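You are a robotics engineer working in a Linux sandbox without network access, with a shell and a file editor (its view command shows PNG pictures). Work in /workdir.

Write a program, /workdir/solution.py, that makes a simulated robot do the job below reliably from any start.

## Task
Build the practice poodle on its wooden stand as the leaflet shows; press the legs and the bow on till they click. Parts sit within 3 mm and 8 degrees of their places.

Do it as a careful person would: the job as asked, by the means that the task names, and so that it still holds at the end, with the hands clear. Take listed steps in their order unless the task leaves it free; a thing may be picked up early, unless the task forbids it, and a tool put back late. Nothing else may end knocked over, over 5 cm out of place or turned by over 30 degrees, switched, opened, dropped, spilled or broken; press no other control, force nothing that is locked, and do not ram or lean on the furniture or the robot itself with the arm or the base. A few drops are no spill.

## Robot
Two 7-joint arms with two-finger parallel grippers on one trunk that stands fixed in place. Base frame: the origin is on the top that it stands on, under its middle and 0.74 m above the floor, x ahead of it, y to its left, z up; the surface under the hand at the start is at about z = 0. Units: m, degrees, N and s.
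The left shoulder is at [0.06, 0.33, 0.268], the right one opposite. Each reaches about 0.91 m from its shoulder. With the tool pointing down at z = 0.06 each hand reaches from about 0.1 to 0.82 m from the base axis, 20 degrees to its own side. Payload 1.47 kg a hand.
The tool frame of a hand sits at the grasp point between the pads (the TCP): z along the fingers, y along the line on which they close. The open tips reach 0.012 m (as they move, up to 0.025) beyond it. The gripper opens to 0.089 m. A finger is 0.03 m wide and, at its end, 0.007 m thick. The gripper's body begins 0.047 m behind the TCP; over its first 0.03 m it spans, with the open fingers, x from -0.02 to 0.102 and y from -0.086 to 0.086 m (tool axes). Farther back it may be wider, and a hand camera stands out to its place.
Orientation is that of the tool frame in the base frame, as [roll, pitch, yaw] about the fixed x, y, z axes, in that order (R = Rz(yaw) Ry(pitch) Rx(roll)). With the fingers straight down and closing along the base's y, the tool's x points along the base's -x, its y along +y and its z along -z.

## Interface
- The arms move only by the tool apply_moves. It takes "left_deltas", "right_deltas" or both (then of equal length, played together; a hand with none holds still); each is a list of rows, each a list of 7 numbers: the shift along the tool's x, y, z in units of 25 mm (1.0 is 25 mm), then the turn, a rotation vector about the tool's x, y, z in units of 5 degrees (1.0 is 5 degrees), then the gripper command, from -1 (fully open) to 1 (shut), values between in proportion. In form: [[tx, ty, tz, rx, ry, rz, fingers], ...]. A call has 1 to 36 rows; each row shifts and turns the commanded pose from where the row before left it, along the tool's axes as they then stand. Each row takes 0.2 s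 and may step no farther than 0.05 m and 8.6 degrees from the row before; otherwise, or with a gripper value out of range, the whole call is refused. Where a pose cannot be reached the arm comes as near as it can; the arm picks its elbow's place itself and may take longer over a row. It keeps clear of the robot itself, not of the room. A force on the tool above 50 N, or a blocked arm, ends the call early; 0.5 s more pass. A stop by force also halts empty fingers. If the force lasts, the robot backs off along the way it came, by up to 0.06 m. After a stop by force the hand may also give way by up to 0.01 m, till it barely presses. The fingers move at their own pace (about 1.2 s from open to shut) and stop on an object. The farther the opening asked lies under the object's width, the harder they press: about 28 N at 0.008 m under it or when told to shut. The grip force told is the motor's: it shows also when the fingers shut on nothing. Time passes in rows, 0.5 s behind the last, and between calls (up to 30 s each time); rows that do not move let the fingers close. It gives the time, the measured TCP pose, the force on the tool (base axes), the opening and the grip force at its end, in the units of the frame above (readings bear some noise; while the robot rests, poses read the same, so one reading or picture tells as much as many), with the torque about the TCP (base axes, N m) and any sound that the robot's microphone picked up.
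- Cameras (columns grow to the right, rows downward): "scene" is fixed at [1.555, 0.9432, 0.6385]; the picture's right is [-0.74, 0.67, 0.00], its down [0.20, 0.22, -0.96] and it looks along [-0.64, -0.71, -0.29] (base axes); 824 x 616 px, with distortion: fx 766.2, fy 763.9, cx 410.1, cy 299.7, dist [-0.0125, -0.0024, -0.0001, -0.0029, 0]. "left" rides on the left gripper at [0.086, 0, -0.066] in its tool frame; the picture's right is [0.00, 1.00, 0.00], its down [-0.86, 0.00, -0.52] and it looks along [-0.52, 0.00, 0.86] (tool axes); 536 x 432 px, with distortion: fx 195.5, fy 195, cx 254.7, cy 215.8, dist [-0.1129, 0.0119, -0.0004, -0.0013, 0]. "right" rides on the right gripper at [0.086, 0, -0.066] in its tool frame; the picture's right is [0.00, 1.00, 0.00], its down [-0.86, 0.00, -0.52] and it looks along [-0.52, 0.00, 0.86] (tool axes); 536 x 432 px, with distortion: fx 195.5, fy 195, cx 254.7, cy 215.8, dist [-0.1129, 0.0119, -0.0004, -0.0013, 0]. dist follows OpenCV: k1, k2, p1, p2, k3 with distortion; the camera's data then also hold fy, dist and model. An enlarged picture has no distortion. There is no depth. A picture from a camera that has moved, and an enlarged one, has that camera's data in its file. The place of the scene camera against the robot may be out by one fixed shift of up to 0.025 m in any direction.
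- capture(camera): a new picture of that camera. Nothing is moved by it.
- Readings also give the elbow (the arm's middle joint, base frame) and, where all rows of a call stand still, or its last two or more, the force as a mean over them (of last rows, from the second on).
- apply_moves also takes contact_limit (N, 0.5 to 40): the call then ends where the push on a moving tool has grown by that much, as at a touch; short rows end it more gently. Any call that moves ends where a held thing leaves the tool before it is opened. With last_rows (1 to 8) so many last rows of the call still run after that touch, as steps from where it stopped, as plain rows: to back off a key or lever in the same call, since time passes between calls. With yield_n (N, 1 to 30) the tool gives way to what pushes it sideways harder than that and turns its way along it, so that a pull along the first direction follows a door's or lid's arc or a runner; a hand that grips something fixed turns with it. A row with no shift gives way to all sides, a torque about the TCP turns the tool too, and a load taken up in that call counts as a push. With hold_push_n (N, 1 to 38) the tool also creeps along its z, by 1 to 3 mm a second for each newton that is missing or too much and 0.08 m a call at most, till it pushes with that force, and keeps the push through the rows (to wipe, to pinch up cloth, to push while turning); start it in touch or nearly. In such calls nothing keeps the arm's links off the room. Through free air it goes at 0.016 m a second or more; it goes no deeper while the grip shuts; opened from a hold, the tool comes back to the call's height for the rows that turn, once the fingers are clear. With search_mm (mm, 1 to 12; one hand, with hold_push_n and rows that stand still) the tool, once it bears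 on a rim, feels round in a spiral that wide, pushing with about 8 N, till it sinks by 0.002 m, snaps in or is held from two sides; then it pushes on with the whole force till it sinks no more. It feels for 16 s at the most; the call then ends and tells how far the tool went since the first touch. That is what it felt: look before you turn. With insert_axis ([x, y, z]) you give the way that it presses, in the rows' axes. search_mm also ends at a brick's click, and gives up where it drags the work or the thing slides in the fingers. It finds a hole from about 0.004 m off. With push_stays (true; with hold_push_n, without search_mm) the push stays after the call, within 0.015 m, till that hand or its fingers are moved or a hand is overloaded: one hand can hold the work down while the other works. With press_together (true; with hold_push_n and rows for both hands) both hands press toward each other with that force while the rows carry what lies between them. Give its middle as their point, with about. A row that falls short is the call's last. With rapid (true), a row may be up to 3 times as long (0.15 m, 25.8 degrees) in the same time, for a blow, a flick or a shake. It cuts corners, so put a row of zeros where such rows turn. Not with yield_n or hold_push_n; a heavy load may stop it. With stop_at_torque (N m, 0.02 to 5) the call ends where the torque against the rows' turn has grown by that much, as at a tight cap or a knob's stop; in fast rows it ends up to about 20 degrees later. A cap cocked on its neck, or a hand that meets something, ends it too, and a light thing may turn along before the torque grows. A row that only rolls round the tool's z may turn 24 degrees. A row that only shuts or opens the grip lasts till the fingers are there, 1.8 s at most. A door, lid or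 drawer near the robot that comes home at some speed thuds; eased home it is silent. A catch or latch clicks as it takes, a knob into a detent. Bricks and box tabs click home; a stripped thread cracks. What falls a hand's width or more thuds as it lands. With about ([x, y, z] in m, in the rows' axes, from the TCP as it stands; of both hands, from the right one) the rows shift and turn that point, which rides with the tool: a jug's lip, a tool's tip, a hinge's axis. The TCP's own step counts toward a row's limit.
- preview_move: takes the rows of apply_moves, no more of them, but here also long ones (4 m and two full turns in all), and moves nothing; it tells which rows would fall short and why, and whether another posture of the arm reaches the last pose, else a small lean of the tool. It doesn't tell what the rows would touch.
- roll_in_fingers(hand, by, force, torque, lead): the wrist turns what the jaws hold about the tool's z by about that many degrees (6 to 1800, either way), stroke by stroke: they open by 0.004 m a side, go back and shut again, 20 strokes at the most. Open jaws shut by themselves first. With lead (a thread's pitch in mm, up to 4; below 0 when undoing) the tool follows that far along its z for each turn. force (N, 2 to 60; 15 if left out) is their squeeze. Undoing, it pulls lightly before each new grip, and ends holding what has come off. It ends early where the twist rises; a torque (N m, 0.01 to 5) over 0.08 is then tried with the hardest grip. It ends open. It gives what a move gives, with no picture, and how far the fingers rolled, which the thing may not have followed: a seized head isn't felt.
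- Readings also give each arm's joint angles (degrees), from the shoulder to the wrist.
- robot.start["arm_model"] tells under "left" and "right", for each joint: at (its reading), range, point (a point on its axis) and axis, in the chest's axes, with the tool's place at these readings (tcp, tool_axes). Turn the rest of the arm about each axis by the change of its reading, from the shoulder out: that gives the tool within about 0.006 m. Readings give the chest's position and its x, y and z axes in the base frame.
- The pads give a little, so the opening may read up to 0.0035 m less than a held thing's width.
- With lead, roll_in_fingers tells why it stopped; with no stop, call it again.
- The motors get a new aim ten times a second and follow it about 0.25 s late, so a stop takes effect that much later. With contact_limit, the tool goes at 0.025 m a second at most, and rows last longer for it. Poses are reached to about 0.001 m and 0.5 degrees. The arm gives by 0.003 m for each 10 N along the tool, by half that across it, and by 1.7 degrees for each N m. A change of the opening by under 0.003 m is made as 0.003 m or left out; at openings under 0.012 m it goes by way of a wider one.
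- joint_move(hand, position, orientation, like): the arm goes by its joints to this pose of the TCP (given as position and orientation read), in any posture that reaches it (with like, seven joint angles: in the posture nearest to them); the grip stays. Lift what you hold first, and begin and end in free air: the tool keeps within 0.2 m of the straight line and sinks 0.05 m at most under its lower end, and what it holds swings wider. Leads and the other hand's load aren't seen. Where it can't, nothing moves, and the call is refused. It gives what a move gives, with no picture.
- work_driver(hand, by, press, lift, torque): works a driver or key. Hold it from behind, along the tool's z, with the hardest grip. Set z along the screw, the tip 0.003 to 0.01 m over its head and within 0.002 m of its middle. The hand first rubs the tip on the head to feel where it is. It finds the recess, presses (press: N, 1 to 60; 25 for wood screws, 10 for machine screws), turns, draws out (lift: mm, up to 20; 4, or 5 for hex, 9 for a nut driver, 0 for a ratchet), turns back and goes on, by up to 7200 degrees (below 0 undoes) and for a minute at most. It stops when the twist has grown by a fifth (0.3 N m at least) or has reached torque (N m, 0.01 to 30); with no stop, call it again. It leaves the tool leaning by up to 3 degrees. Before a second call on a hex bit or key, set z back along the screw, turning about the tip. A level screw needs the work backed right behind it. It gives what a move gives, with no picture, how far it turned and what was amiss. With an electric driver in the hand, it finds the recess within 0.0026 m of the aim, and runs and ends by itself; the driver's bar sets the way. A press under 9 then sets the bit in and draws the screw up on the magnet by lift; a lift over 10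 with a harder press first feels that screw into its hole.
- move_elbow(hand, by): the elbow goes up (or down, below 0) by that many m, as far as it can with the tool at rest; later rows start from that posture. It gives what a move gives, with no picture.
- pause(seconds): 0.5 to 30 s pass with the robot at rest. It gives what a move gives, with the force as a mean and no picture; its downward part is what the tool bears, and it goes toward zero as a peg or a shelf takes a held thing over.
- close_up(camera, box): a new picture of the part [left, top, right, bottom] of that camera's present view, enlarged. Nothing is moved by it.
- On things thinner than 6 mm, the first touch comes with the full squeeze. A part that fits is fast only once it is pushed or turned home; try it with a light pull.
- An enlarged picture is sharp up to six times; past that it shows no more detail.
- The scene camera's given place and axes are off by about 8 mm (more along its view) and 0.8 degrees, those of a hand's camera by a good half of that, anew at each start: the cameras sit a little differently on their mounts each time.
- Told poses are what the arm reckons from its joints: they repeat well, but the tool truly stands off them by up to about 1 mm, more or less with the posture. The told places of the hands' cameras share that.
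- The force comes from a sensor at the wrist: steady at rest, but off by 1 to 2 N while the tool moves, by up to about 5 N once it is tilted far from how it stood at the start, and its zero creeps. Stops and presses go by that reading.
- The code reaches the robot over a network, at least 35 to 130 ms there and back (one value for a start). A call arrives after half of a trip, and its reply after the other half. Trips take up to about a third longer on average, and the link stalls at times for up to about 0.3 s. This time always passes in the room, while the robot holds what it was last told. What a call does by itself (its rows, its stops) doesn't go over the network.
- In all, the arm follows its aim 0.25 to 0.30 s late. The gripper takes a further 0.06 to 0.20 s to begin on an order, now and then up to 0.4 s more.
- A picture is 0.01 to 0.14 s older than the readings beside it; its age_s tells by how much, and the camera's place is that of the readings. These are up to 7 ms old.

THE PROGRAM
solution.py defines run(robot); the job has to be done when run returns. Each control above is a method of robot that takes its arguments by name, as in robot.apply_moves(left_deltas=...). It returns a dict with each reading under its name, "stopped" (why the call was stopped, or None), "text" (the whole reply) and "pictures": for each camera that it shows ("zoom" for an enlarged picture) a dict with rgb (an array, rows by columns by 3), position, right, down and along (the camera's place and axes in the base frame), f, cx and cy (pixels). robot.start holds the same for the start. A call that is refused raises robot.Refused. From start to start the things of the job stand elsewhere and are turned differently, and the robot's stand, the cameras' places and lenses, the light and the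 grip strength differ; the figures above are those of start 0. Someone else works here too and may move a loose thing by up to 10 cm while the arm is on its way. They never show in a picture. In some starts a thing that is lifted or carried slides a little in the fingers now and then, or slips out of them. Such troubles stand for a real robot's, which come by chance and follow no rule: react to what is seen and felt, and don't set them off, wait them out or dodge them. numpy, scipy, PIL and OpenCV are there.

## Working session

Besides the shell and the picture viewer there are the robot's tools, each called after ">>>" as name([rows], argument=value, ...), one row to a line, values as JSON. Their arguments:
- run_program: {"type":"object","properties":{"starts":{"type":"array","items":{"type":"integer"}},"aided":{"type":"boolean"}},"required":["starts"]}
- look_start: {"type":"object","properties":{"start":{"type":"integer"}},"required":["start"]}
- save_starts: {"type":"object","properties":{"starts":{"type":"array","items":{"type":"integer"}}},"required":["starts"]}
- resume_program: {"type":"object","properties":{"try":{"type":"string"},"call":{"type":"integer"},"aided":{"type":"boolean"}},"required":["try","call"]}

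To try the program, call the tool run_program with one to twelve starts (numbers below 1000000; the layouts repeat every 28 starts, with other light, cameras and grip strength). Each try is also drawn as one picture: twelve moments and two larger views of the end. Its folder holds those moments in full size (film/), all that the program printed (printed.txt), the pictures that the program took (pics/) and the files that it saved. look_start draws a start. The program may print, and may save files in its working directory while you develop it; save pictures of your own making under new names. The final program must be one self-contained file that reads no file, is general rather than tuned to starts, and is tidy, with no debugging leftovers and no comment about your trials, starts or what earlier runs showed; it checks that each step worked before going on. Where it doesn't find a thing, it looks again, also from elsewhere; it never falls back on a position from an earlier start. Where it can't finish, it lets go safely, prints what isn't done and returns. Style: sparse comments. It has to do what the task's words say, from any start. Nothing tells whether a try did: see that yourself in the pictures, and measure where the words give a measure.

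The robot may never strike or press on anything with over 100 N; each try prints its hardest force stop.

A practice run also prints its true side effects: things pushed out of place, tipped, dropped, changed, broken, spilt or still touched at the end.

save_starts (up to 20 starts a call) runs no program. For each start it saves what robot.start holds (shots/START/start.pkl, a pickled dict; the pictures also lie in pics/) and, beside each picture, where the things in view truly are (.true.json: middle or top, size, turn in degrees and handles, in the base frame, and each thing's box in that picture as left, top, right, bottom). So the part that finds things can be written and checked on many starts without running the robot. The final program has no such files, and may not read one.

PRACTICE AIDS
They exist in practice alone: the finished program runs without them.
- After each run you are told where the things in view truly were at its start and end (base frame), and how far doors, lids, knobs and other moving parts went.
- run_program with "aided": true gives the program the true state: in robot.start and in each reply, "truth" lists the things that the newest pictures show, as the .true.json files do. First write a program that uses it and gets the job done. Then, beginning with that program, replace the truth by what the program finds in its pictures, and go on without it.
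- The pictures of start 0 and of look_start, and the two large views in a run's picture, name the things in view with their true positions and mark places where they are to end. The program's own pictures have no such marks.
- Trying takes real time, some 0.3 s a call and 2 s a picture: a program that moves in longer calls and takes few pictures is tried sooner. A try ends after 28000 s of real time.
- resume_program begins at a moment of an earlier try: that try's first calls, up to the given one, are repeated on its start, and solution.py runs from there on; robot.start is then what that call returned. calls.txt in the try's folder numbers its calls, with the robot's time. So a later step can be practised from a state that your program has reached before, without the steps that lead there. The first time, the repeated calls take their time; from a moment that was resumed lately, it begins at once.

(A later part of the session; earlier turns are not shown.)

```bash
cd /workdir && cat src/c_vision.py; cat dev/build.py dev/ed.py dev/p3.py dev/s2.sh dev/lg.sh dev/sum.sh
```

```text
# ---------------------------------------------------------------- seeing

INKS = [tuple(255 * ((code >> bit) & 1) for bit in range(4)) for code in (1, 2, 4, 8, 3, 12, 5, 10, 6, 9)]


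def blur(image, sigma):
    return cv2.GaussianBlur(image, (0, 0), sigma)


def above(value, level, softness):
    return np.clip((value - level) / (2 * softness) + 0.5, 0, 1)


def gradients(image):
    gx, gy = (cv2.Sobel(image, cv2.CV_32F, i, 1 - i, scale=0.125) for i in (1, 0))
    ones = np.ones((1, 1 if image.ndim == 2 else image.shape[2]), np.float32)
    return [cv2.transform(m, ones) for m in (gx * gx, gx * gy, gy * gy)]


def edges(image, noise):
    """Edge directions as doubled angles, of about unit length on any clear edge whatever its contrast."""
    xx, xy, yy = gradients(blur(image, 1.0))
    scale = (np.sqrt(xx + yy) + 1e-6) * (1.5 * np.sqrt(blur(xx + yy, 2.5)) + noise)
    return np.dstack([(xx - yy) / scale, 2 * xy / scale])


def summit(a, b, c):
    return float(np.clip(0.5 * (a - c) / min(a - 2 * b + c, -1e-9), -1, 1))


class View:
    """A picture without distortion, with the camera's pose put right by mount and its colours by white."""

    def __init__(self, picture, mount, white):
        self.rgb, self.white = picture["rgb"], white
        self.f, self.centre = picture["f"], np.array([picture["cx"], picture["cy"]])
        u, _, vt = np.linalg.svd(np.array([picture["right"], picture["down"], picture["along"]]).T)
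        self.told = np.array(picture["position"]) * 1000, u @ vt
        self.layers = {}
        self.remount(mount)

    def remount(self, mount):
        position, axes = self.told
        self.eye, self.axes = position + axes @ mount[:3], axes @ rotation(mount[3:])

    def pixel(self, points):
        q = (points - self.eye) @ self.axes
        return q[..., :2] / np.maximum(q[..., 2:], 1.0) * self.f + self.centre

    def shows(self, point, margin=0):
        uv = self.pixel(point)
        return bool((uv > margin).all() and (uv < np.array(self.rgb.shape[1::-1]) - margin).all())

    def hides(self, thing, point):
        """Whether the line of sight to the point goes through the thing."""
        ray = (point - self.eye) / np.linalg.norm(point - self.eye)
        return np.linalg.norm(np.cross(thing.points - point, ray), axis=1).min() < 2

    def onto(self, points, z):
        rays = points - self.eye
        return self.eye + rays * (z - self.eye[2]) / np.minimum(rays[..., 2:], -1.0)

    @cached_property
    def tones(self):
        r, g, b = cv2.split(np.log(self.rgb.astype(np.float32) * np.float32(200 / self.white) + 8))
        return np.dstack([(r + g + b) / 3 - np.float32(np.log(208)), r - g, b - g])

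    def colour(self, name):
        light, red, blue = cv2.split(blur(self.tones, 1.0))
        if name == "pink":
            return above(red, 0.2, 0.07) * above(blue - 0.25 * red, 0, 0.05)
        if name == "red":
            return above(red, 0.5, 0.12) * above(0.25 * red - blue, 0, 0.05) * above(blue + 0.3 * red, 0, 0.05)
        if name == "blue":
            return above(blue, 0.28, 0.07) * above(-red, 0.2, 0.07)
        if name == "tray":
            return above(blue - red, 0.1, 0.05) * above(-light, 0.25, 0.1)
        if name == "wood":
            return above(red - blue, 0.03, 0.06) * above(-light, 0.25, 0.12)
        plain = above(red - blue, -0.1, 0.05) * (1 - self.colour("pink")) * above(-red, -0.5, 0.1)
        if name == "tan":
            return plain * above(red - blue, 0.04, 0.08)
        xx, xy, yy = (blur(t, 2.0) for t in gradients(blur(self.tones[..., 0], 0.8)))
        rough = np.sqrt(np.maximum(xx + yy - np.hypot(xx - yy, 2 * xy), 0) / 2)
        return plain * above(rough, 0.008, 0.004)

    def patch(self, layer, middle, half, grain):
        """The layer as it falls on the level plane through middle, 2 * half + 1 cells of grain mm wide."""
        spread = grain * self.f / max(float((middle - self.eye) @ self.axes[:, 2]), 1.0)
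        sigma = round(min(0.4 * spread, 6.0) * 2) / 2 if spread > 1.5 else 0
        if (layer, sigma) not in self.layers:
            image = self.tones if layer == "tones" else self.colour(layer)
            self.layers[layer, sigma] = blur(image, sigma) if sigma else image
        corner = middle - [half * grain, half * grain, 0] - self.eye
        lens = np.array([[self.f, 0, self.centre[0]], [0, self.f, self.centre[1]], [0, 0, 1]])
        warp = lens @ self.axes.T @ np.c_[[grain, 0, 0], [0, grain, 0], corner]
        border = cv2.BORDER_REPLICATE if layer == "tones" else cv2.BORDER_CONSTANT
        return cv2.warpPerspective(self.layers[layer, sigma], warp, (2 * half + 1,) * 2, borderMode=border,
                                   flags=cv2.INTER_LINEAR | cv2.WARP_INVERSE_MAP)

    def stencil(self, thing, shape, grain):
        """How the shape would look from here: its middle and half width, its edges, its coloured and whole area."""
        side = np.sign(thing.R[:, 2] @ (self.eye - thing.p))
        pieces = [piece for piece in shape if piece.facing in (0, side)]
        clouds = [thing.p + piece.points @ thing.R.T for piece in pieces]
        points = np.vstack(clouds)
        middle = (points.min(0) + points.max(0)) / 2
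        half = min(int(np.abs(self.onto(points, middle[2]) - middle).max() / grain) + 8, 500)
        size = 2 * half + 1
        drawing, area = np.zeros((3 * size, 3 * size, 4), np.uint8), np.zeros((3 * size, 3 * size, 2), np.uint8)
        for i, (piece, cloud) in enumerate(zip(pieces, clouds)):
            cells = (self.onto(cloud, middle[2]) - middle)[:, :2] / grain + half
            hull = cv2.convexHull(np.rint((3 * cells + 1) * 16).astype(np.int32))
            cv2.fillConvexPoly(drawing, hull, INKS[i % len(INKS)], shift=4)
            cv2.fillConvexPoly(area, hull, (255 * piece.coloured, 255), shift=4)
        drawing, area = (np.float32(cv2.resize(m, (size, size), interpolation=cv2.INTER_AREA)) for m in (drawing, area))
        return middle, half, edges(drawing, 3.0), *cv2.split(area / 255)

    def scores(self, thing, reach, grain, shape=None):
        middle, half, lines, area, whole = self.stencil(thing, shape or thing.kind.shape, grain)
        wide = half + int(np.ceil(reach / grain)) + 1
        seen = edges(self.patch("tones", middle, wide, grain) * np.float32([1, 1.5, 1.5]), 0.012)
        score = cv2.matchTemplate(seen, lines, cv2.TM_CCORR) / (lines ** 2).sum()
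        if shape is None:
            around = np.maximum(blur(whole, 6.0) - blur(whole, 2.0), 0)
            mask = area / (area.sum() + 1e-6) - around / (around.sum() + 1e-6)
            tint = cv2.matchTemplate(self.patch(thing.kind.colour, middle, wide, grain), mask, cv2.TM_CCORR)
            score = 0.6 * score + 0.4 * tint
        return score

    def match(self, thing, reach, grain, shape=None):
        """The thing slid level by up to reach to where it fits best; with shape, by those edges alone."""
        score = self.scores(thing, reach, grain, shape)
        _, best, _, (i, j) = cv2.minMaxLoc(score[1:-1, 1:-1])
        cells = [i + summit(*score[j + 1, i:i + 3]), j + summit(*score[j:j + 3, i + 1])]
        shift = (np.array(cells) + 1 - len(score) // 2) * grain
        return replace(thing, p=thing.p + [*shift, 0], score=best)

    def match_yaw(self, thing, step, grain, shape=None):
        """Climbs to the yaw that fits best."""
        def tried(degrees):
            return self.match(thing.turned(degrees * UP), 4 * grain, grain, shape)

        fits = {k: tried(k * step) for k in (-1, 0, 1)}
        for _ in range(8):
            best = max(fits, key=lambda k: fits[k].score)
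            missing = {best - 1, best + 1} - set(fits)
            if not missing:
                return tried((best + summit(*(fits[best + k].score for k in (-1, 0, 1)))) * step)
            fits.update({k: tried(k * step) for k in missing})
        return best_of(fits.values())

    def scan(self, model, centre, reach, grain, yaws=(0,), most=6):
        """The best places within reach of centre for a thing that lies like the model."""
        tall = np.ptp((model.kind.points @ model.R.T)[:, 2])
        tiles = int(np.ceil(reach * tall / (5 * grain * self.eye[2])))
        offsets = (np.arange(tiles) * 2 + 1 - tiles) * reach / tiles
        peaks = []
        for dx, dy, yaw in product(offsets, offsets, yaws):
            guess = model.turned(yaw * UP)
            guess.p = guess.p + at_height(centre - guess.middle, 0) + [dx, dy, 0]
            score = self.scores(guess, reach / tiles, grain)
            for j, i in np.argwhere((score == cv2.dilate(score, np.ones((9, 9)))) & (score > 0.15)):
                shift = np.array([i - len(score) // 2, j - len(score) // 2, 0]) * grain
                peaks.append(replace(guess, p=guess.p + shift, score=float(score[j, i])))
        found = [self.match(peak, 4 * grain, grain) for peak in distinct(peaks, most)]
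        if len(yaws) > 1:
            return distinct([self.match_yaw(thing, (yaws[1] - yaws[0]) / 3, grain) for thing in found], most)
        return distinct([self.match(thing, 2 * grain, grain) for thing in found], most)


def best_of(things):
    return max(things, key=lambda thing: thing.score)


def distinct(things, most):
    kept = []
    for thing in sorted(things, key=lambda t: -t.score):
        if len(kept) < most and all(apart(thing.middle, other.middle) > max(thing.kind.radius, 15) for other in kept):
            kept.append(thing)
    return kept


def triangulate(views, thing, reach, grain):
    """The thing moved to where all the views agree that it is."""
    fits = [view.match(thing, reach, grain) for view in views]
    rays = [fit.middle - view.eye for view, fit in zip(views, fits)]
    across = [np.eye(3) - np.outer(ray, ray) / (ray @ ray) for ray in rays]
    middle = np.linalg.solve(sum(across), sum(a @ view.eye for a, view in zip(across, views)))
    score = np.mean([fit.score - 0.03 * np.linalg.norm(a @ (middle - fit.middle)) / grain for a, fit in zip(across, fits)])
    return replace(thing, p=thing.p + middle - thing.middle, score=float(score))


def fit_pose(views, guess, floor):
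    """The pose of a part near the guess, however it lies."""
    kind = guess.kind
    grain = float(np.clip(kind.size / 30, 0.6, 2))

    def climb(best, free):
        best = triangulate(views, best, 6 * grain, grain)
        for step in (10, 5, 2):
            for _ in range(4):
                axes = best.R.T[:2 if kind.round else 3] if free else UP[None]
                tried = best_of(triangulate(views, best.turned(step * a), 4 * grain, grain) for a in (*axes, *-axes))
                if tried.score <= best.score:
                    break
                best = tried
        return best

    def search(turns, free, most):
        starts = [triangulate(views, guess.turned(rotvec(R @ guess.R.T)).lowered(floor), 30, 2 * grain) for R in turns]
        return best_of(climb(start, free) for start in sorted(starts, key=lambda start: -start.score)[:most])

    spins = [0] if kind.round else range(0, 360, 30)
    resting = search([turn("z", spin) @ kind.rest for spin in spins], False, 4)
    lies = [turn("z", side) @ turn("y", tilt) for tilt in np.linspace(0, 180, 9)[:5 if kind.reversible else 9]
            for side in np.linspace(0, 360, int(16 * np.sin(np.radians(tilt))) + 1, endpoint=False)]
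    tumbled = search([lie @ turn("z", spin) for lie in lies for spin in spins], True, 10)
    dbg("fit", resting.score, resting.points[:, 2].min() - floor, tumbled.score)
    if resting.score > tumbled.score - 0.04 and abs(resting.points[:, 2].min() - floor) < 3:
        return resting.lowered(floor)
    return min(tumbled.twins(), key=lambda twin: twin.tilt)


def table_white(view, centre):
    """The colour in which this camera shows the bare table."""
    grid = np.linspace(-200, 200, 60)
    uv = np.rint(view.pixel(centre + np.array(list(product(grid, grid, [0]))))).astype(int)
    uv = uv[((uv >= 0) & (uv < view.rgb.shape[1::-1])).all(1)]
    samples = blur(view.rgb, 1.0)[uv[:, 1], uv[:, 0]].astype(float)
    light = samples.sum(1)
    return np.median(samples[light >= np.percentile(light, 65)], axis=0)


@dataclass
class Tray:
    centre: np.ndarray
    axes: np.ndarray
    half: np.ndarray

    def inset(self, p):
        """How far p lies inside the tray's edge."""
        return (self.half - np.abs((p - self.centre) @ self.axes)[..., :2]).min(-1)

    @property
    def corners(self):
        return self.centre + np.array([(*(self.half * s), 0) for s in product((-1, 1), (-1, 1))]) @ self.axes.T


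def find_trays(view, centre, reach, grain):
    half = int(reach / grain)
    mask = np.uint8(view.patch("tray", at_height(centre, TRAY_RIM - 1), half, grain) > 0.5)
    mask = cv2.morphologyEx(mask, cv2.MORPH_CLOSE, np.ones((3, 3)))
    solid = np.zeros_like(mask)
    cv2.drawContours(solid, cv2.findContours(mask, cv2.RETR_EXTERNAL, cv2.CHAIN_APPROX_SIMPLE)[0], -1, 1, -1)
    disc = cv2.getStructuringElement(cv2.MORPH_ELLIPSE, (int(25 / grain) * 2 + 1,) * 2)
    trays = []
    for outline in cv2.findContours(cv2.morphologyEx(solid, cv2.MORPH_OPEN, disc), cv2.RETR_EXTERNAL,
                                    cv2.CHAIN_APPROX_NONE)[0]:
        middle, size, yaw = cv2.minAreaRect(outline)
        if 200 < min(size) * grain and max(size) * grain < 380:
            yaw = (yaw + 90 * (size[0] < size[1]) + 90) % 180 - 90
            edge = at_height(centre, 0) + np.c_[outline[:, 0] - half, np.zeros(len(outline))] * grain

            def tray(x):
                return Tray(at_height(x, 0), turn("z", x[2]), x[3:])

            guess = np.r_[centre[:2] + (np.array(middle) - half) * grain, yaw, np.sort(size)[::-1] * grain / 2]
            trays.append(tray(least_squares(lambda x: tray(x).inset(edge), guess, loss="cauchy", f_scale=3).x))
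    return trays


import glob,sys,re,base64,pickle
src=''.join(open(f).read() for f in sorted(glob.glob('/workdir/src/[a-z]_*.py')))
if 'final' in sys.argv:
    src=re.sub(r'(?m)^ *(dbg|mark|snap)\(.*\n','',src)
else:
    for a in sys.argv[1:]:
        if a.endswith('.pkl'):
            raw=open(a,'rb').read(); print('resume at call',pickle.loads(raw)['call'])
            src+='''
def restore(robot):
    import base64
    d=_pk.loads(base64.b64decode(%r)); b=Builder.__new__(Builder); T=lambda t:Thing(KINDS[t[0]],t[1],t[2])
    init=Arm.__init__
    def fake(a,r,side): a.__dict__.update(d['arms'][side]); a.robot=r; a.heard=''; a.gripping=False; a.station=at_height(a.shoulder+[420,0,0],420),tool_axes(0,10)
    Arm.__init__=fake; b.__init__(robot)
    b.stand=T(d['stand']); b.loose=[T(t) for t in d['loose']]; b.trays={k:Tray(**t) for k,t in d['trays'].items()}; b.done=d['done']; _N[0]=d['call']; b.last=d['last']; b.busy=b.arms.get(d['busy'])
    return b
def run(robot):
    b=restore(robot); b.build(); b.park()
'''%base64.b64encode(raw)
        if a.endswith('.py'): src+='\n'+open(a).read()
    src+=open('/workdir/dev/debug.py').read()
open('/workdir/solution.py','w').write(src); compile(src,'s','exec'); print(len(src.splitlines()),'lines')
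import re
class F:
    def __init__(s,n):
        import glob; s.f=glob.glob(f'/workdir/src/{n}_*.py')[0] if len(n)==1 else n; s.s=open(s.f).read()
    def __enter__(s): return s
    def __exit__(s,*a):
        if a[0] is None: compile(s.s,s.f,'exec'); open(s.f,'w').write(s.s)
    def sub(s,a,b):
        assert s.s.count(a)==1,(s.s.count(a),a); s.s=s.s.replace(a,b)
    def fn(s,name,new):
        m=list(re.finditer(r'(?m)^( *)(def|class) %s\b'%name,s.s)); assert len(m)==1,(name,len(m)); m=m[0]
        e=re.compile(r'(?m)\n+(?=^ {0,%d}\S|\Z)'%len(m.group(1))).search(s.s,m.end())
        if new.strip(): s.s=s.s[:m.start()]+new.strip('\n')+s.s[e.start():]
        else: s.s=s.s[:m.start()]+s.s[e.end():]
def run(robot):
    b=restore(robot)
    for k in (1,2,3):
        step=STEPS[k]
        arm,lie=b.fetch(step)
        seat=b.line_up(arm,step,lie); p,R=b.hold.tool(seat)
        for off in ((1.5,0),(0,1.5),(0,-1.5),(-1.5,0),(0,0))[-(5 if k<3 else 1):]:
            aim=p+R@[*off,0]
            arm.move((at_height(arm.aim[0],p[2]+28),R),aim+27*UP,step=12)
            if not arm.feel(aim+8*UP,3,5):
                dbg('stuck',off,arm.p-p); arm.press((6,10,14,18),lambda:arm.p[2]<p[2]+15)
            dbg('in',off,arm.p-p)
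        arm.feel(arm.aim[0]-20*UP,3,5); b.done+=1; b.let_go(arm); arm.heard=''
        top=at_height(arm.p,115+fingertip(0)); arm.grip(0); arm.move(top+10*UP,step=15); arm.feel(top-4*UP,3,3)
        arm.press((10,18,25,30,35,39,42,45,45),lambda:'snap' in arm.heard); dbg('in',arm.heard,arm.p-top,arm.force); arm.move(top+30*UP)
#!/bin/bash
# shorter summary: s2.sh RUN regex
/workdir/dev/sum.sh /workdir/runs/$1 | grep -E "$2" | sed -E 's/ conf#[0-9]+ \[[^]]*\] [0-9.-]+ [0-9.-]+//g; s/ mark#[0-9]+ [0-9.]+//; s/inserted/ins/g; s/<([0-9]+) [^>]*(snap|thud|click)[^>]*>/<\1 \2>/g'
#!/bin/bash
awk -F'[][ ]' -v a=$2 -v b=$3 '$2>=a && $2<=b' /workdir/runs/$1/log.txt | grep -v '  pic ' | sed -E "s/,? ?'hardest pres': '[0-9]+ N'//; s/ +/ /g; s/'stopped': 'stopped in (row [0-9]+) \([a-z]+ hand\): the force on the tool changed[^']*'/\1 touch/; s/'contact_limit': /cl/; s/\{\}//g" | cut -c1-${4:-190}
#!/bin/bash
# compact per-step summary
python - "$@" <<'PY'
import sys,re
for d in sys.argv[1:]:
    print('==',d)
    line=''
    for l in open(d+'/log.txt'):
        l=l.rstrip(); m=re.match(r'\[(\d+) (\d+)\] (.*)',l)
        if not m: continue
        t=m.group(3)
        if t.startswith('STEP'):
            print(line); line='%s@%s:'%(t[5:],m.group(1)); continue
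        t=re.sub(r'\s+',' ',t).replace('[ ','[').strip()
        if re.match(r'[lr] (apply|joint|pause)',t):
            if 'heard' in t or ('stopped' in t and 'changed' not in t and 'the force on the tool' not in t): line+=' <%s %s>'%(m.group(1),t[t.rfind('{'):].replace("'stopped': 'stopped in",'')[-50:])
            continue
        if t.startswith('pic'): continue
        if t.startswith('seen'):
            mm=re.match(r'seen (\d+) (confirm|check|peg|hand|meas|mark|gone|hunt)(.*?)\|.* s(\S+)',t)
            if mm: line+=' %s#%s%s%s'%(mm.group(2)[:4],mm.group(1),mm.group(3),mm.group(4))
            continue
        if t.startswith('placing'): continue
        line+=' '+t
    print(line)
PY
```

```bash
cd /workdir && cat dev/debug.py; ls runs | tr '\n' ' '; dev/lg.sh 020_start4 0 999 200 | grep -E "press|in |stuck" | head -80
```

```text
# ---- DEBUG
import pickle as _pk, time as _tm, inspect as _in, traceback as _tb
np.set_printoptions(precision=1,suppress=True,linewidth=200)
_LOG=[]; _OUT=open('log.txt','w'); _N=[0,0.0]
def dbg(*a):
    print('[%d %.0f]'%tuple(_N),*[round(float(x),2) if isinstance(x,(float,np.floating)) else x for x in a],file=_OUT,flush=True)
class _Spy:
    def __init__(s,r): s._r=r; s.start=r.start; s.Refused=r.Refused; s.last=None
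    def __getattr__(s,n):
        if n.startswith('_'): raise AttributeError(n)
        f=getattr(s._r,n)
        def g(**k):
            _N[0]+=1
            try: r=f(**k)
            except Exception as e:
                dbg('REFUSED',n,e,{a:b for a,b in k.items() if 'deltas' not in a}); raise
            s.last=r; _N[1]=r.get('clock',_N[1])
            if n in('apply_moves','joint_move','pause'):
                h=k.get('hand') or ('left' if 'left_deltas' in k else 'right')
                ex={a:b for a,b in r.items() if not a.startswith(('left_','right_','chest','left joints','right joints','stopped in','stopped (','hardest','stops so')) and a not in('clock','text','pictures','truth') and b}
                dbg('   ',h[0],n[:5],len(k.get(h+'_deltas',[])),{a:b for a,b in k.items() if 'deltas' not in a} if n=='apply_moves' else '',np.array(r[h+'_position'])*1000,r[h+'_orientation'],'F',r[h+'_force'],'w',r[h+'_width']*1000,r[h+'_grasp_force'],[int(x) for x in r[h+'_joint angles']],{a[:12]:str(b)[:60] for a,b in ex.items()} or '')
            return r
        return g
_look=Arm.look
def _look2(self,target=None,radius=0.0):
    v=_look(self,target,radius); r=self.robot.last; z=dict(r['pictures']['zoom'])
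    z.update(tag='/'.join(f.function for f in _in.stack(0)[1:3]),h=self.side,p=self.p,R=self.R,mount=self.mount,white=self.white,target=target,radius=radius,call=_N[0],truth=r.get('truth'),width=self.width,marks=[])
    v.n=len(_LOG); _LOG.append(z); dbg('  pic',v.n,z['tag']); return v
Arm.look=_look2
def mark(v,things,txt=''):
    if v.n<len(_LOG): _LOG[v.n]['marks']+=[(t.kind.name,t.p,t.R,t.score) for t in things]
    dbg('  seen',v.n,txt,*['| %s %s %.1f s%.2f'%(t.kind.name,t.p,t.yaw,t.score) for t in things])
def snap(b):
    T=lambda t:(t.kind.name,t.p,t.R)
    d=dict(arms={h:{k:v for k,v in a.__dict__.items() if k not in('robot','heard')} for h,a in b.arms.items()},stand=T(b.stand),loose=[T(t) for t in b.loose],trays={k:t.__dict__ for k,t in b.trays.items()},done=b.done,call=_N[0],last=b.last,busy=b.busy and b.busy.side)
    _pk.dump(d,open('snap%d_%d.pkl'%(b.done,_N[0]),'wb'))
_run=run
def run(robot):
    t=_tm.time()
    try: _run(_Spy(robot))
    except Exception: print(_tb.format_exc()[-900:]); dbg(_tb.format_exc())
    finally:
        _pk.dump(_LOG,open('log.pkl','wb')); print('real',round(_tm.time()-t),'cpu',round(_tm.process_time()),'calls',_N,'pics',len(_LOG))
003_start4 004_start4 005_start4 006_start7 007_start7 008_start6 009_start14 009_start6 010_start0 010_start14 010_start21 010_start30 010_start37 011_start0 011_start7 012_start0 013_start0 013_start7 014_start0 014_start7 015_start1 015_start10 015_start11 015_start2 015_start3 015_start5 015_start8 015_start9 016_start0 016_start9 017_start1 017_start2 017_start21 017_start3 017_start6 017_start9 018_start2 019_start21 019_start4 019_start6 019_start9 020_start4 [78 106] stuck (1.5, 0) [ 1.4 0.4 18.3]
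[79 107] press 6 [ 2.9 2.1 -0.1] [-1.8 -0.6 -2.1] [-2.8 -1.9 -3. ]
[80 108] press 10 [4.7 2.4 0.3] [-3.7 -1.8 -4.9] [-5.3 -3.4 -6. ]
[81 108] in (1.5, 0) [-2. -1.4 13.4]
[83 112] stuck (0, 1.5) [ 1.2 -0.8 20. ]
[84 113] press 6 [0.6 0.9 2.2] [-2.5 -1.3 -1.8] [-2.8 -1.9 -3. ]
[85 114] press 10 [2.3 0.7 8. ] [-3.9 -1.7 -1.8] [-6.1 -3.5 -6.3]
[86 115] press 14 [ 0.9 2.1 10.1] [-5. -2.6 -3. ] [-7. -5.1 -8. ]
[87 116] press 18 [6.7 2.4 3.6] [-7. -3.5 -7.7] [-10.3 -5.5 -10.9]
[88 116] in (0, 1.5) [-5.4 -4.1 12.3]
[90 120] stuck (0, -1.5) [-1.3 1.4 20.7]
[91 121] press 6 [1.2 0.1 5.1] [-0.6 -0.7 -0.1] [-2.8 -1.9 -3. ]
[92 122] press 10 [1.9 2.4 6.3] [-1. -1.2 -0.1] [-4. -3.7 -4.9]
[93 123] press 14 [ 3.4 1.1 12.7] [-1.7 -1.3 -0.1] [-6.3 -3.9 -7. ]
[94 124] press 18 [ 1.7 3.2 12.6] [-2. -2. -0.2] [-5.9 -5.2 -7.7]
[95 124] in (0, -1.5) [-2.9 -0.3 20.5]
[97 127] stuck (-1.5, 0) [-0. -1. 20.7]
[98 128] press 6 [2.6 0.7 5.5] [-1.5 -0.4 -0.1] [-2.8 -1.9 -3. ]
[99 129] press 10 [0.4 2. 7.8] [-2. -1.1 -0.2] [-2.7 -3.2 -3.8]
[100 130] press 14 [ 3. 0.3 11.7] [-2.7 -1.2 -0.4] [-5.7 -3.1 -6.1]
[101 131] press 18 [ 1.3 2.4 13.6] [-3.1 -2. -0.3] [-5.9 -5.4 -7.7]
[102 132] in (-1.5, 0) [-4.2 -3.4 20.2]
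[104 134] stuck (0, 0) [-0.2 -0.6 20.6]
[105 135] press 6 [1.6 0.2 3.6] [-1.9 -0.8 0. ] [-2.8 -2. -3. ]
[106 136] press 10 [1.2 2.3 9.3] [-1.9 -1.5 0. ] [-4.4 -4.2 -5.4]
[107 137] press 14 [ 2.6 0.5 11.6] [-2.4 -1.3 0. ] [-6. -3.4 -6.4]
[108 138] press 18 [ 1.7 1.5 15.5] [-3. -2.1 -0.1] [-6.7 -5.5 -8.2]
[109 139] in (0, 0) [-3.4 -2.7 20.9]
[116 149] press 10 [-0.1 0.2 0.2] [-4.4 -2.9 -5.2] [-4.4 -3. -5. ]
[117 150] press 18 [-0.1 0. 0.7] [-10.7 -6.7 -12. ] [-10.6 -6.9 -11.8]
[118 152] press 25 [-0.3 0.4 0.4] [-16.6 -10.9 -19.2] [-16.7 -11. -18.6]
[119 154] press 30 [-0.1 0.2 0.6] [-22.6 -15.4 -26. ] [-22.9 -14.8 -25.4]
[120 155] press 35 [0.3 0.2 0.4] [-29.4 -18.8 -33.3] [-29. -18.8 -32.3]
[121 157] press 39 [0.4 0.3 0.2] [-35.7 -24. -40.4] [-35.1 -22.9 -39.1]
[122 158] press 42 [ 0.1 -0.2 0.2] [-41.4 -27.7 -46.8] [-41.2 -27. -45.9]
[123 160] press 45 [0. 0.3 0.1] [-48.1 -31.9 -54. ] [-47.2 -31.1 -52.7]
[124 161] press 45 [0.4 0.3 0.5] [-54.1 -35.3 -60.4] [-53.3 -35.2 -59.6]
[125 162] in [-54.6 -36. -65.6] [0. 0.5 0.5]
[144 186] stuck (1.5, 0) [ 1.2 0.9 18.3]
[145 187] press 6 [ 1.7 1.2 -0.1] [-1.2 -1.3 -2.4] [-1.4 -1.9 -3. ]
[146 188] press 10 [1.6 3.8 1.3] [-2.1 -2.8 -5. ] [-2.6 -4.7 -7.3]
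[147 189] in (1.5, 0) [-1. -1.6 13.2]
[149 193] stuck (0, 1.5) [ 0.2 -0.9 18.1]
[150 194] press 6 [-0.7 1. 4.2] [-0.4 -0.8 -0.2] [-1.4 -1.9 -3. ]
[151 195] press 10 [0.6 1.2 7.4] [-0.9 -0.8 -0.5] [-3.7 -2.7 -5.8]
[152 196] press 14 [2. 2.8 1.3] [-3.1 -2.2 -6.2] [-5.1 -4.1 -8.5]
[153 197] in (0, 1.5) [-2.3 -3. 12.6]
[155 200] stuck (0, -1.5) [ 0.3 1.2 20.3]
[156 201] press 6 [0.7 0.1 4.8] [-0.6 -1.2 0.1] [-1.4 -1.8 -3. ]
[157 202] press 10 [0.5 0.6 8.3] [-0.7 -1.6 0.1] [-2. -3.6 -5.4]
[158 203] press 14 [ 1.1 1.7 12.6] [-0.9 -1.7 0.1] [-3.1 -5.1 -8. ]
[159 204] press 18 [ 1.2 2.1 15.6] [-1.1 -1.9 0.1] [-4. -5.9 -9.9]
[160 205] in (0, -1.5) [-1.3 -1.4 20.1]
[162 207] stuck (-1.5, 0) [-1.9 -1.9 18.6]
[163 208] press 6 [ 0.2 -0.1 -0.1] [-0.6 -0.6 -2.5] [-1.4 -1.9 -3. ]
[164 210] press 10 [0.8 3.5 0.5] [-2. -3. -6.7] [-3.7 -5.1 -8. ]
[165 210] in (-1.5, 0) [-3.5 -4.5 11.9]
[167 214] stuck (0, 0) [ 0.8 1. 20.6]
[168 215] press 6 [-0.2 1.6 4.7] [-0.3 -0.8 0. ] [-1.4 -1.8 -3. ]
[169 216] press 10 [1.3 1.5 7.6] [-0.8 -0.9 0. ] [-3.3 -2.3 -5.2]
[170 217] press 14 [1.7 2.4 9.9] [-1.5 -1.5 0. ] [-4.2 -3.6 -7.6]
[171 218] press 18 [ 1.5 1.8 15.1] [-1.8 -1.6 0. ] [ -5.4 -5. -10.6]
[172 219] in (0, 0) [-1.3 -1.2 20.3]
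[179 229] press 10 [-0.1 -0.1 0. ] [-3.2 -3.2 -5.8] [-2.3 -3. -5. ]
[180 230] press 18 [-0.1 -0.2 -0.2] [ -6.5 -8.1 -13.3] [ -6. -7.7 -13. ]
[181 232] press 25 [ 0.1 -0.2 0.2] [-10.2 -12.5 -20.7] [ -9.7 -12.5 -21. ]
[182 233] press 30 [-0.1 -0.1 -0.1] [-13.9 -18.2 -29.5] [-13.3 -17.3 -29. ]
[183 235] press 35 [ 0.2 -0.6 0. ] [-17.1 -22.3 -37. ] [-17. -22. -37.]
[184 236] press 39 [ 0.1 -0.1 0.4] [-21. -27.7 -45.4] [-20.5 -26.9 -44.9]
[185 238] press 42 [ 0. -0.4 0. ] [-24.4 -32.4 -53.8] [-24.2 -31.7 -52.9]
[186 239] press 45 [0.4 0. 0.1] [-28.7 -37.8 -61.8] [-27.8 -36.5 -60.9]
[187 240] press 45 [1.4 2. 2.7] [-30.8 -40.6 -67.2] [-31.4 -41.3 -68.9]
[188 241] in [-30.7 -41.6 -71.1] [0.1 1.5 3.1]
[207 266] in (0, 0) [ 0.1 -0.1 8.1]
[214 276] press 10 [ 0.7 0.1 10.5] [-2.6 -1.4 -0.2] [-4.7 -3.3 -5. ]
[215 277] press 18 [ 1.6 1.2 15.5] [-3. -2.5 -0.8] [-7.5 -5.9 -8.4]
[216 279] press 25 [ 4.5 3.7 19.1] [-3.5 -2.6 -0.9] [-10.7 -8.1 -12. ]
[217 280] press 30 [ 6.7 5.2 22.5] [-3.8 -2.6 -0.6] [-12.5 -8.9 -14.1]
[218 280] press 35 [ 6.2 5. 26.9] [-3.9 -2.6 -0.6] [-13.3 -9.1 -15.5]
[219 281] press 39 [ 6.1 3. 29.7] [-3.9 -2.6 -0.6] [-14.4 -9.3 -17. ]
```

```bash
cd /workdir && for r in 016_start0 017_start1 017_start2 017_start3 019_start4 019_start21; do dev/s2.sh $r "^[0-3] leg" | sed -E 's/plan.*peg#[0-9]+ //' | cut -c1-420; echo; done
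```

```text
0 leg@33: [0.5 -0.8] 0.72 ins [-0. 0.1 1. ] [-0.1 0.1 1.1] chec#21 [-0.6 -0.8] 0.0 0.48 touch [0.7 -0. 1.1] <59 snap> pressed [-0.3 -1.4 -0.1] snap
1 leg@60: [0. -0.9] 0.70 ins [-0.4 -0.1 1.3] [0.4 0.3 0.7] chec#29 [-1. -0.6] 0.0 0.50 touch [1.5 0.3 1.1] <86 snap> pressed [-0.1 -0.1 0.1] snap
2 leg@87: [-0.2 -0.2] 0.70 ins [-0.4 -0.2 0.8] [0. 0.3 0.6] chec#37 [-1.1 -0.6] 0.0 0.44 touch [1. 1. 0.9] <114 snap> pressed [-0.1 -0. -0.1] snap
3 leg@115: [-0.3 0.2] 0.68 ins [0.3 0.3 1.2] [0. 0.4 0.8] chec#45 [-0.8 -0.8] 0.0 0.44 touch [1.4 0.8 1.2] <141 snap> pressed [-1.2 -2.1 0.1] snap

0 leg@33: [0. -1.2] 0.69 ins [0.2 0.6 17.2] ins [2. 1.4 17.9] ins [-0.9 -1.4 18.1] ins [3. 2.6 19.7] ins [-3.3 -2.6 19.7] ins [4.7 3.8 19.6] ins [-4.6 -3.9 20. ] ins [0.4 -1. 18. ] ins [-0.4 0.8 1.2] chec#21 [-1.8 -1.3] 0.0 0.47 touch [1.5 1.5 1.6] <84 snap> pressed [-1.4 0. 0.5] snap
1 leg@85: [0.2 -1.1] 0.66 ins [0.6 0. 1.6] chec#29 [-1.2 -1.5] 0.0 0.49 touch [1.7 0.8 1.5] <112 snap> pressed [-0.4 -0.4 0.4] snap
2 leg@113: [-0.6 -1.1] 0.46 ins [0.5 -0.3 21.9] ins [1.7 1.5 22.9] ins [-1.3 -0.8 5.4] chec#37 [-0.9 -0.5] 0.0 0.44 touch [0.8 -0.2 1.4] <147 snap> pressed [-0.8 -0.5 0.8] snap
3 leg@148: [-0.8 -1. ] 0.67 ins [0.1 0.1 1.4] chec#45 [-1.4 -1.2] 0.0 0.43 touch [0.9 1.2 1.4] <174 snap> pressed [-0.4 0. 0.3] snap

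0 leg@33: [0. -0.9] 0.72 ins [0.5 0.4 17.2] ins [1.3 1.5 17.4] ins [-1.8 -1.3 20.2] ins [3.8 1.7 18.4] ins [-3.8 -1.8 20.4] ins [4.6 3.9 18.6] ins [-4.7 -4.5 20.9] ins [1.8 -1.2 20.2] ins [-1.5 1.2 20.7] TROUBLE the leg would not go on setdown [413.5 -108.4 0. ] [0.3 0.1 0.6] inspected [408.1 -110.7 48. ] tilt 0.5 low -0.59
0 leg@91: [-0.1 -0.8] 0.72 ins [0.4 0.2 1. ] chec#31 [-1.1 -0.6] 0.0 0.46 touch [-0.1 -0.1 1.7] <117 snap> pressed [-0.7 -0.8 0.6] snap
1 leg@118: [0. -0.3] 0.72 ins [0.2 0.5 17.4] ins [2.1 1. 17.9] ins [-2.2 -1.1 1. ] chec#39 [-1.4 -0.4] 0.0 0.46 touch [1. 0.7 1.5] <152 snap> pressed [-1.2 -0.5 0.5] snap
2 leg@153: [-0.3 -0.3] 0.73 ins [0.6 0. 17.3] ins [1.5 1.6 18.2] ins [-1.5 -1.5 1.5] chec#47 [-1. -0.3] 0.0 0.43 touch [-0.1 0.3 1.7] <187 snap> pressed [-2. -1.3 0.9] snap
3 leg@188: [-0.5 -0. ] 0.74 ins [0.1 0.2 1. ] chec#55 [-1.5 -0.6] 0.0 0.42 touch [1.9 1.1 1.7] <215 snap> pressed [-0. -0.5 0.8] snap

0 leg@33: [0.8 -0.7] 0.69 ins [-0. 0.5 1.2] chec#21 [-1.9 -1.2] 0.0 0.47 touch [1.4 1.1 1.5] <59 snap> pressed [-0.4 -0.2 0.2] snap
1 leg@60: [0. -0.3] 0.69 ins [-0.1 0.1 1.3] chec#29 [-1.4 -1.2] 0.0 0.47 touch [1.7 0.5 1.3] <86 snap> pressed [0.7 -0.1 0.1] snap
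2 leg@87: [-0.7 -0.2] 0.72 ins [0.5 0.5 1.2] chec#37 [-1.2 -0.8] 0.0 0.41 touch [0.6 0.7 1.1] <113 snap> pressed [0.1 -0.2 -0.1] snap
3 leg@114: [-0.6 -0. ] 0.71 ins [0.4 0.4 1.3] chec#45 [-1.2 -0.7] 0.0 0.42 touch [1. 0.4 0.9] <140 snap> pressed [-0.3 -0.3 0.4] snap

0 leg@33: [1. -1.] 0.69 ins [-0.2 -0.4 1.5] chec#21 [-0.2 -0.6] 0.0 0.45 touch [0.8 0.9 1.5] <59 snap> pressed [-2. -1.9 0.1] snap
1 leg@60: [1.1 -0.9] 0.66 ins [0.1 -0.2 1.1] chec#29 [-0.3 -1. ] 0.0 0.46 touch [1.2 0.9 1.3] pressed [-2.2 -1.4 1.3] pressed [-8.9 -4.4 0.7] pressed [-16.9 -7.9 -0.5]
2 leg@89: [-0.1 -0.7] 0.66 ins [-0.3 0.2 1.4] chec#37 [-0.7 -0.8] 0.0 0.43 touch [1.1 1.2 1.1] <115 snap> pressed [-0.7 -1. 0.1] snap
3 leg@116: [-0.2 -0.2] 0.71 ins [0. 0.3 1.3] chec#45 [0.2 -0.3] 0.0 0.43 touch [0.6 0.2 1.3] pressed [-3.6 -3.1 1.2] pressed [-8.3 -6. 0.2] <144 snap> pressed [-15.1 -10.8 -2.7] snap

0 leg@33: [0.8 0.3] 0.65 ins [0.6 0.3 17.1] ins [0.3 0.3 1.1] chec#21 [-1.1 -0.6] 0.0 0.47 touch [1.5 0.8 1.4] <60 snap> pressed [-2.3 -1.1 0. ] snap
1 leg@61: [0.3 0.6] 0.69 ins [0.2 0. 16.6] ins [0.4 0.4 1. ] chec#29 [-1.1 -0.3] 0.0 0.46 touch [1.8 0.8 1.6] <88 snap> pressed [-1. -0.2 0.4] snap
2 leg@89: [-0.4 -0.3] 0.64 ins [0.5 1.2 17.7] ins [0.7 1.1 17.4] <109 i', 'the right to': '[-0.0016, -0.0002, -0.0163]'}> searched [-0.7 1.2 1.1] chec#37 [-1.4 -0.2] 0.0 0.41 touch [0.7 0.4 1.4] <117 snap> pressed [-1.7 -1. 0.1] snap
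3 leg@118: [-0.6 0.2] 0.32 ins [-0.1 0.4 17.1] ins [0.1 1. 1.1] <138 snap> chec#45 [-1. -0.] 0.0 0.42
```

```bash
cd /workdir && dev/lg.sh 019_start4 54 60 230; echo; dev/lg.sh 019_start4 81 89 230; echo; dev/lg.sh 019_start4 138 145 230; echo;  dev/lg.sh 020_start4 208 226 200
```

```text
[54 76] r apply 6  [358.2 55.2 166.7] [-179.8, 0.1, 54.7] F [0.0, 0.7, 0.3] w 25.0 0.1 [-62, -19, 109, 117, 22, 57, -18] 
[55 76] seen 21 check [-0.2 -0.6] 0.0 | leg [358.1 55.6 18. ] 54.5 s0.45
[56 77] r apply 1  [358.2 55.2 166.5] [-179.8, 0.1, 54.7] F [-0.1, 0.4, 0.4] w 0.0 23.1 [-62, -19, 109, 117, 22, 57, -18] 
[57 78] r apply 5  [358.8 56.7 148.5] [-179.9, 0.1, 54.7] F [0.3, 0.3, 0.6] w 0.0 23.1 [-64, -22, 111, 118, 25, 55, -20] 
[58 80] r apply 5 {cl3} [359. 57.1 140.8] [-179.9, 0.1, 54.7] F [0.0, 0.6, 1.6] w 0.0 21.5 [-65, -23, 112, 119, 26, 54, -21] {row 5 touch}
[58 80] touch [0.8 0.9 1.5]
[59 82] r apply 14 {cl28} [356.2 54.3 139.4] [179.9, -2.3, 54.6] F [-0.5, 0.0, 1.7] w 0.0 21.6 [-61, -20, 110, 122, 25, 50, -20] {'stopped': 'stopped in row 10 (right hand): the force on the tool change', 'heard': 'snap'}
[59 82] pressed [-2. -1.9 0.1] snap
[60 83] r apply 1  [357.9 55.9 168.8] [180.0, -2.2, 54.7] F [-0.3, 0.7, 0.1] w 0.0 23.0 [-58, -18, 106, 120, 22, 54, -18] 
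[60 83] STEP 1 leg

[81 112] r apply 6  [348.5 -39.4 166.2] [-179.9, 0.3, 39.3] F [-0.1, 0.5, 0.7] w 25.0 0.1 [-37, -33, 76, 132, 37, 62, -23] 
[82 112] seen 29 check [-0.3 -1. ] 0.0 | leg [348.7 -40.3 18. ] 39.4 s0.46
[83 113] r apply 1  [348.7 -39.5 166.2] [-179.9, 0.3, 39.3] F [0.2, 0.5, 0.5] w 0.0 23.0 [-37, -33, 76, 132, 37, 62, -23] 
[84 115] r apply 5  [350.1 -38.8 148.2] [-179.8, 0.3, 39.3] F [-0.1, 0.5, 0.9] w 0.0 22.0 [-40, -32, 80, 133, 38, 59, -23] 
[85 116] r apply 5 {cl3} [350.3 -38.5 140.6] [-179.9, 0.3, 39.3] F [-0.2, 0.7, 1.2] w 0.0 22.1 [-41, -32, 81, 134, 38, 58, -23] {row 5 touch}
[85 116] touch [1.2 0.9 1.3]
[86 119] r apply 16 {cl28} [346.9 -40.8 140.6] [179.7, -2.0, 39.3] F [0.4, 0.5, 3.2] w 0.0 22.3 [-37, -33, 78, 137, 40, 55, -24] {'stopped': 'stopped in row 10 (right hand): the force on the tool change'}
[86 119] pressed [-2.2 -1.4 1.3] 
[87 122] r apply 21 {cl40} [340.2 -43.8 140. ] [179.5, -5.5, 39.5] F [0.2, 0.3, 0.9] w 0.0 22.9 [-30, -34, 74, 141, 42, 51, -25] {'stopped': 'stopped in row 13 (right hand): the force on the tool change'}
[87 122] pressed [-8.9 -4.4 0.7] 
[88 126] r apply 21 {cl40} [332.2 -47.3 138.8] [178.9, -9.2, 39.8] F [-0.1, 0.4, 0.5] w 0.0 22.7 [-23, -36, 70, 146, 46, 47, -26] {'stopped': 'stopped in row 14 (right hand): the force on the tool change'}
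[88 126] pressed [-16.9 -7.9 -0.5] 
[89 126] r apply 1  [349.7 -40.3 169.5] [178.9, -9.1, 39.8] F [-0.2, 0.3, 0.6] w 0.0 22.5 [-26, -35, 68, 140, 41, 51, -25] 
[89 126] STEP 2 leg

[138 191] seen 45 check [ 0.2 -0.3] 0.0 | leg [388.6 -44.1 18. ] 39.5 s0.43
[139 193] r apply 1  [388.6 -43.9 167.4] [-179.9, -0.3, 39.4] F [0.3, 0.6, 0.1] w 0.0 22.9 [-41, -15, 80, 129, 18, 54, -12] 
[140 194] r apply 5  [388.7 -43. 147.9] [-179.9, -0.3, 39.4] F [-0.4, 0.6, 0.7] w 0.0 22.8 [-48, -12, 87, 131, 17, 50, -11] 
[141 196] r apply 5 {cl3} [389. -43.6 140.6] [-179.9, -0.3, 39.4] F [-0.1, 0.7, 1.2] w 0.0 21.9 [-51, -12, 90, 131, 16, 49, -11] {row 5 touch}
[141 196] touch [0.6 0.2 1.3]
[142 199] r apply 17 {cl28} [384.8 -46.9 140.5] [-180.0, -2.4, 39.4] F [0.2, 0.5, 2.9] w 0.0 22.2 [-41, -13, 81, 134, 18, 46, -12] {'stopped': 'stopped in row 10 (right hand): the force on the tool change'}
[142 199] pressed [-3.6 -3.1 1.2] 
[143 202] r apply 23 {cl40} [380.1 -49.8 139.5] [179.7, -6.4, 39.3] F [-0.3, 0.5, 1.9] w 0.0 22.5 [-32, -17, 72, 139, 24, 41, -15] {'stopped': 'stopped in row 15 (right hand): the force on the tool change'}
[143 202] pressed [-8.3 -6. 0.2] 
[144 206] r apply 22 {cl40} [373.3 -54.6 136.6] [179.0, -11.0, 39.1] F [-0.7, 0.7, 1.5] w 0.0 22.4 [-24, -20, 67, 144, 30, 35, -19] {'stopped': 'stopped in row 15 (right hand): the force on the tool change', 'heard': 'snap'}
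[144 206] pressed [-15.1 -10.8 -2.7] snap
[145 206] r apply 1  [388.7 -43.1 169.4] [179.0, -10.8, 39.1] F [0.0, 0.4, 0.6] w 0.0 22.5 [-25, -21, 65, 138, 27, 42, -17] 
[145 206] STEP 4 ankle pompom

[208 267] r apply 7 {cl5} [389. -43.7 94.1] [-179.8, -0.1, 39.1] F [0.0, 0.7, 1.3] w 16.0 24.5 [-66, -19, 106, 133, 27, 44, -18] {row 4 touch}
[209 269] r apply 1  [389. -43.7 94.1] [-179.8, -0.1, 39.1] F [0.2, 0.7, 0.9] w 25.0 0.0 [-66, -19, 106, 133, 27, 44, -18] 
[210 270] r apply 6  [387.9 -43.8 166.4] [-179.8, -0.2, 39.1] F [0.1, 0.3, 0.3] w 25.0 0.1 [-43, -15, 81, 129, 19, 54, -13] 
[211 272] r apply 1  [388. -44. 166.4] [-179.8, -0.2, 39.1] F [0.2, 0.3, 0.4] w 0.0 22.5 [-43, -15, 81, 129, 19, 54, -13] 
[212 273] r apply 5  [387.1 -44.2 148.4] [-179.8, -0.1, 39.1] F [-0.3, 0.6, 0.6] w 0.0 23.1 [-47, -14, 86, 131, 18, 51, -12] 
[213 275] r apply 5 {cl3} [387.8 -43.9 140.8] [-179.8, -0.2, 39.1] F [0.1, 0.7, 1.4] w 0.0 23.2 [-50, -14, 90, 131, 18, 49, -12] {row 5 touch}
[214 276] r apply 4  [385.2 -45.3 140.6] [-180.0, -0.4, 39.1] F [0.8, 0.8, 11.9] w 0.0 22.5 [-48, -14, 87, 132, 18, 49, -12] 
[214 276] press 10 [ 0.7 0.1 10.5] [-2.6 -1.4 -0.2] [-4.7 -3.3 -5. ]
[215 277] r apply 3  [384.8 -46.4 140. ] [179.9, -0.8, 39.1] F [1.7, 1.9, 16.9] w 0.0 21.8 [-46, -14, 86, 133, 19, 48, -12] 
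[215 277] press 18 [ 1.6 1.2 15.5] [-3. -2.5 -0.8] [-7.5 -5.9 -8.4]
[216 279] r apply 3  [384.3 -46.5 139.9] [179.9, -1.4, 39.1] F [4.6, 4.4, 20.5] w 0.0 22.1 [-45, -14, 84, 133, 19, 48, -12] 
[216 279] press 25 [ 4.5 3.7 19.1] [-3.5 -2.6 -0.9] [-10.7 -8.1 -12. ]
[217 280] r apply 2  [384. -46.5 140.2] [179.8, -1.7, 39.1] F [6.8, 5.9, 23.9] w 0.0 22.4 [-44, -14, 83, 134, 19, 47, -12] 
[217 280] press 30 [ 6.7 5.2 22.5] [-3.8 -2.6 -0.6] [-12.5 -8.9 -14.1]
[218 280] r apply 1  [383.9 -46.5 140.2] [179.8, -1.8, 39.1] F [6.3, 5.7, 28.3] w 0.0 22.3 [-43, -14, 83, 134, 19, 47, -12] 
[218 280] press 35 [ 6.2 5. 26.9] [-3.9 -2.6 -0.6] [-13.3 -9.1 -15.5]
[219 281] r apply 1  [383.9 -46.5 140.2] [179.7, -1.8, 39.0] F [6.2, 3.7, 31.1] w 0.0 22.2 [-43, -14, 83, 134, 19, 47, -12] 
[219 281] press 39 [ 6.1 3. 29.7] [-3.9 -2.6 -0.6] [-14.4 -9.3 -17. ]
[220 282] r apply 2  [383.8 -46.6 140. ] [179.8, -2.1, 39.2] F [5.6, 5.6, 34.4] w 0.0 22.0 [-43, -14, 83, 134, 19, 47, -12] 
[220 282] press 42 [ 5.5 4.9 33. ] [-4. -2.7 -0.8] [-15.1 -11.7 -19.3]
[221 283] r apply 1  [383.7 -46.6 139.9] [179.7, -2.2, 39.1] F [5.7, 4.1, 39.1] w 0.0 22.2 [-42, -14, 82, 134, 20, 46, -12] 
[221 283] press 45 [ 5.6 3.4 37.7] [-4.1 -2.7 -0.9] [-16.7 -11.7 -21.2]
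[222 284] r apply 1  [383.8 -46.6 139.9] [179.7, -2.2, 39.2] F [4.1, 4.8, 39.8] w 0.0 21.9 [-42, -14, 82, 134, 19, 46, -12] 
[222 284] press 45 [ 4. 4.1 38.4] [-4. -2.7 -0.9] [-15.7 -12. -21.1]
[223 285] r apply 4  [384.2 -46.7 140.9] [-180.0, -0.1, 39.1] F [0.4, 0.6, 3.8] w 0.0 21.8 [-47, -13, 87, 132, 18, 49, -11] 
[223 285] in [-3.7 -2.9 1.6] [0.4 0.6 3.8]
[224 286] r apply 1  [386.9 -43.4 169.5] [-180.0, -0.1, 39.1] F [0.2, 0.5, 0.7] w 0.0 22.3 [-41, -15, 79, 129, 18, 54, -12] 
```

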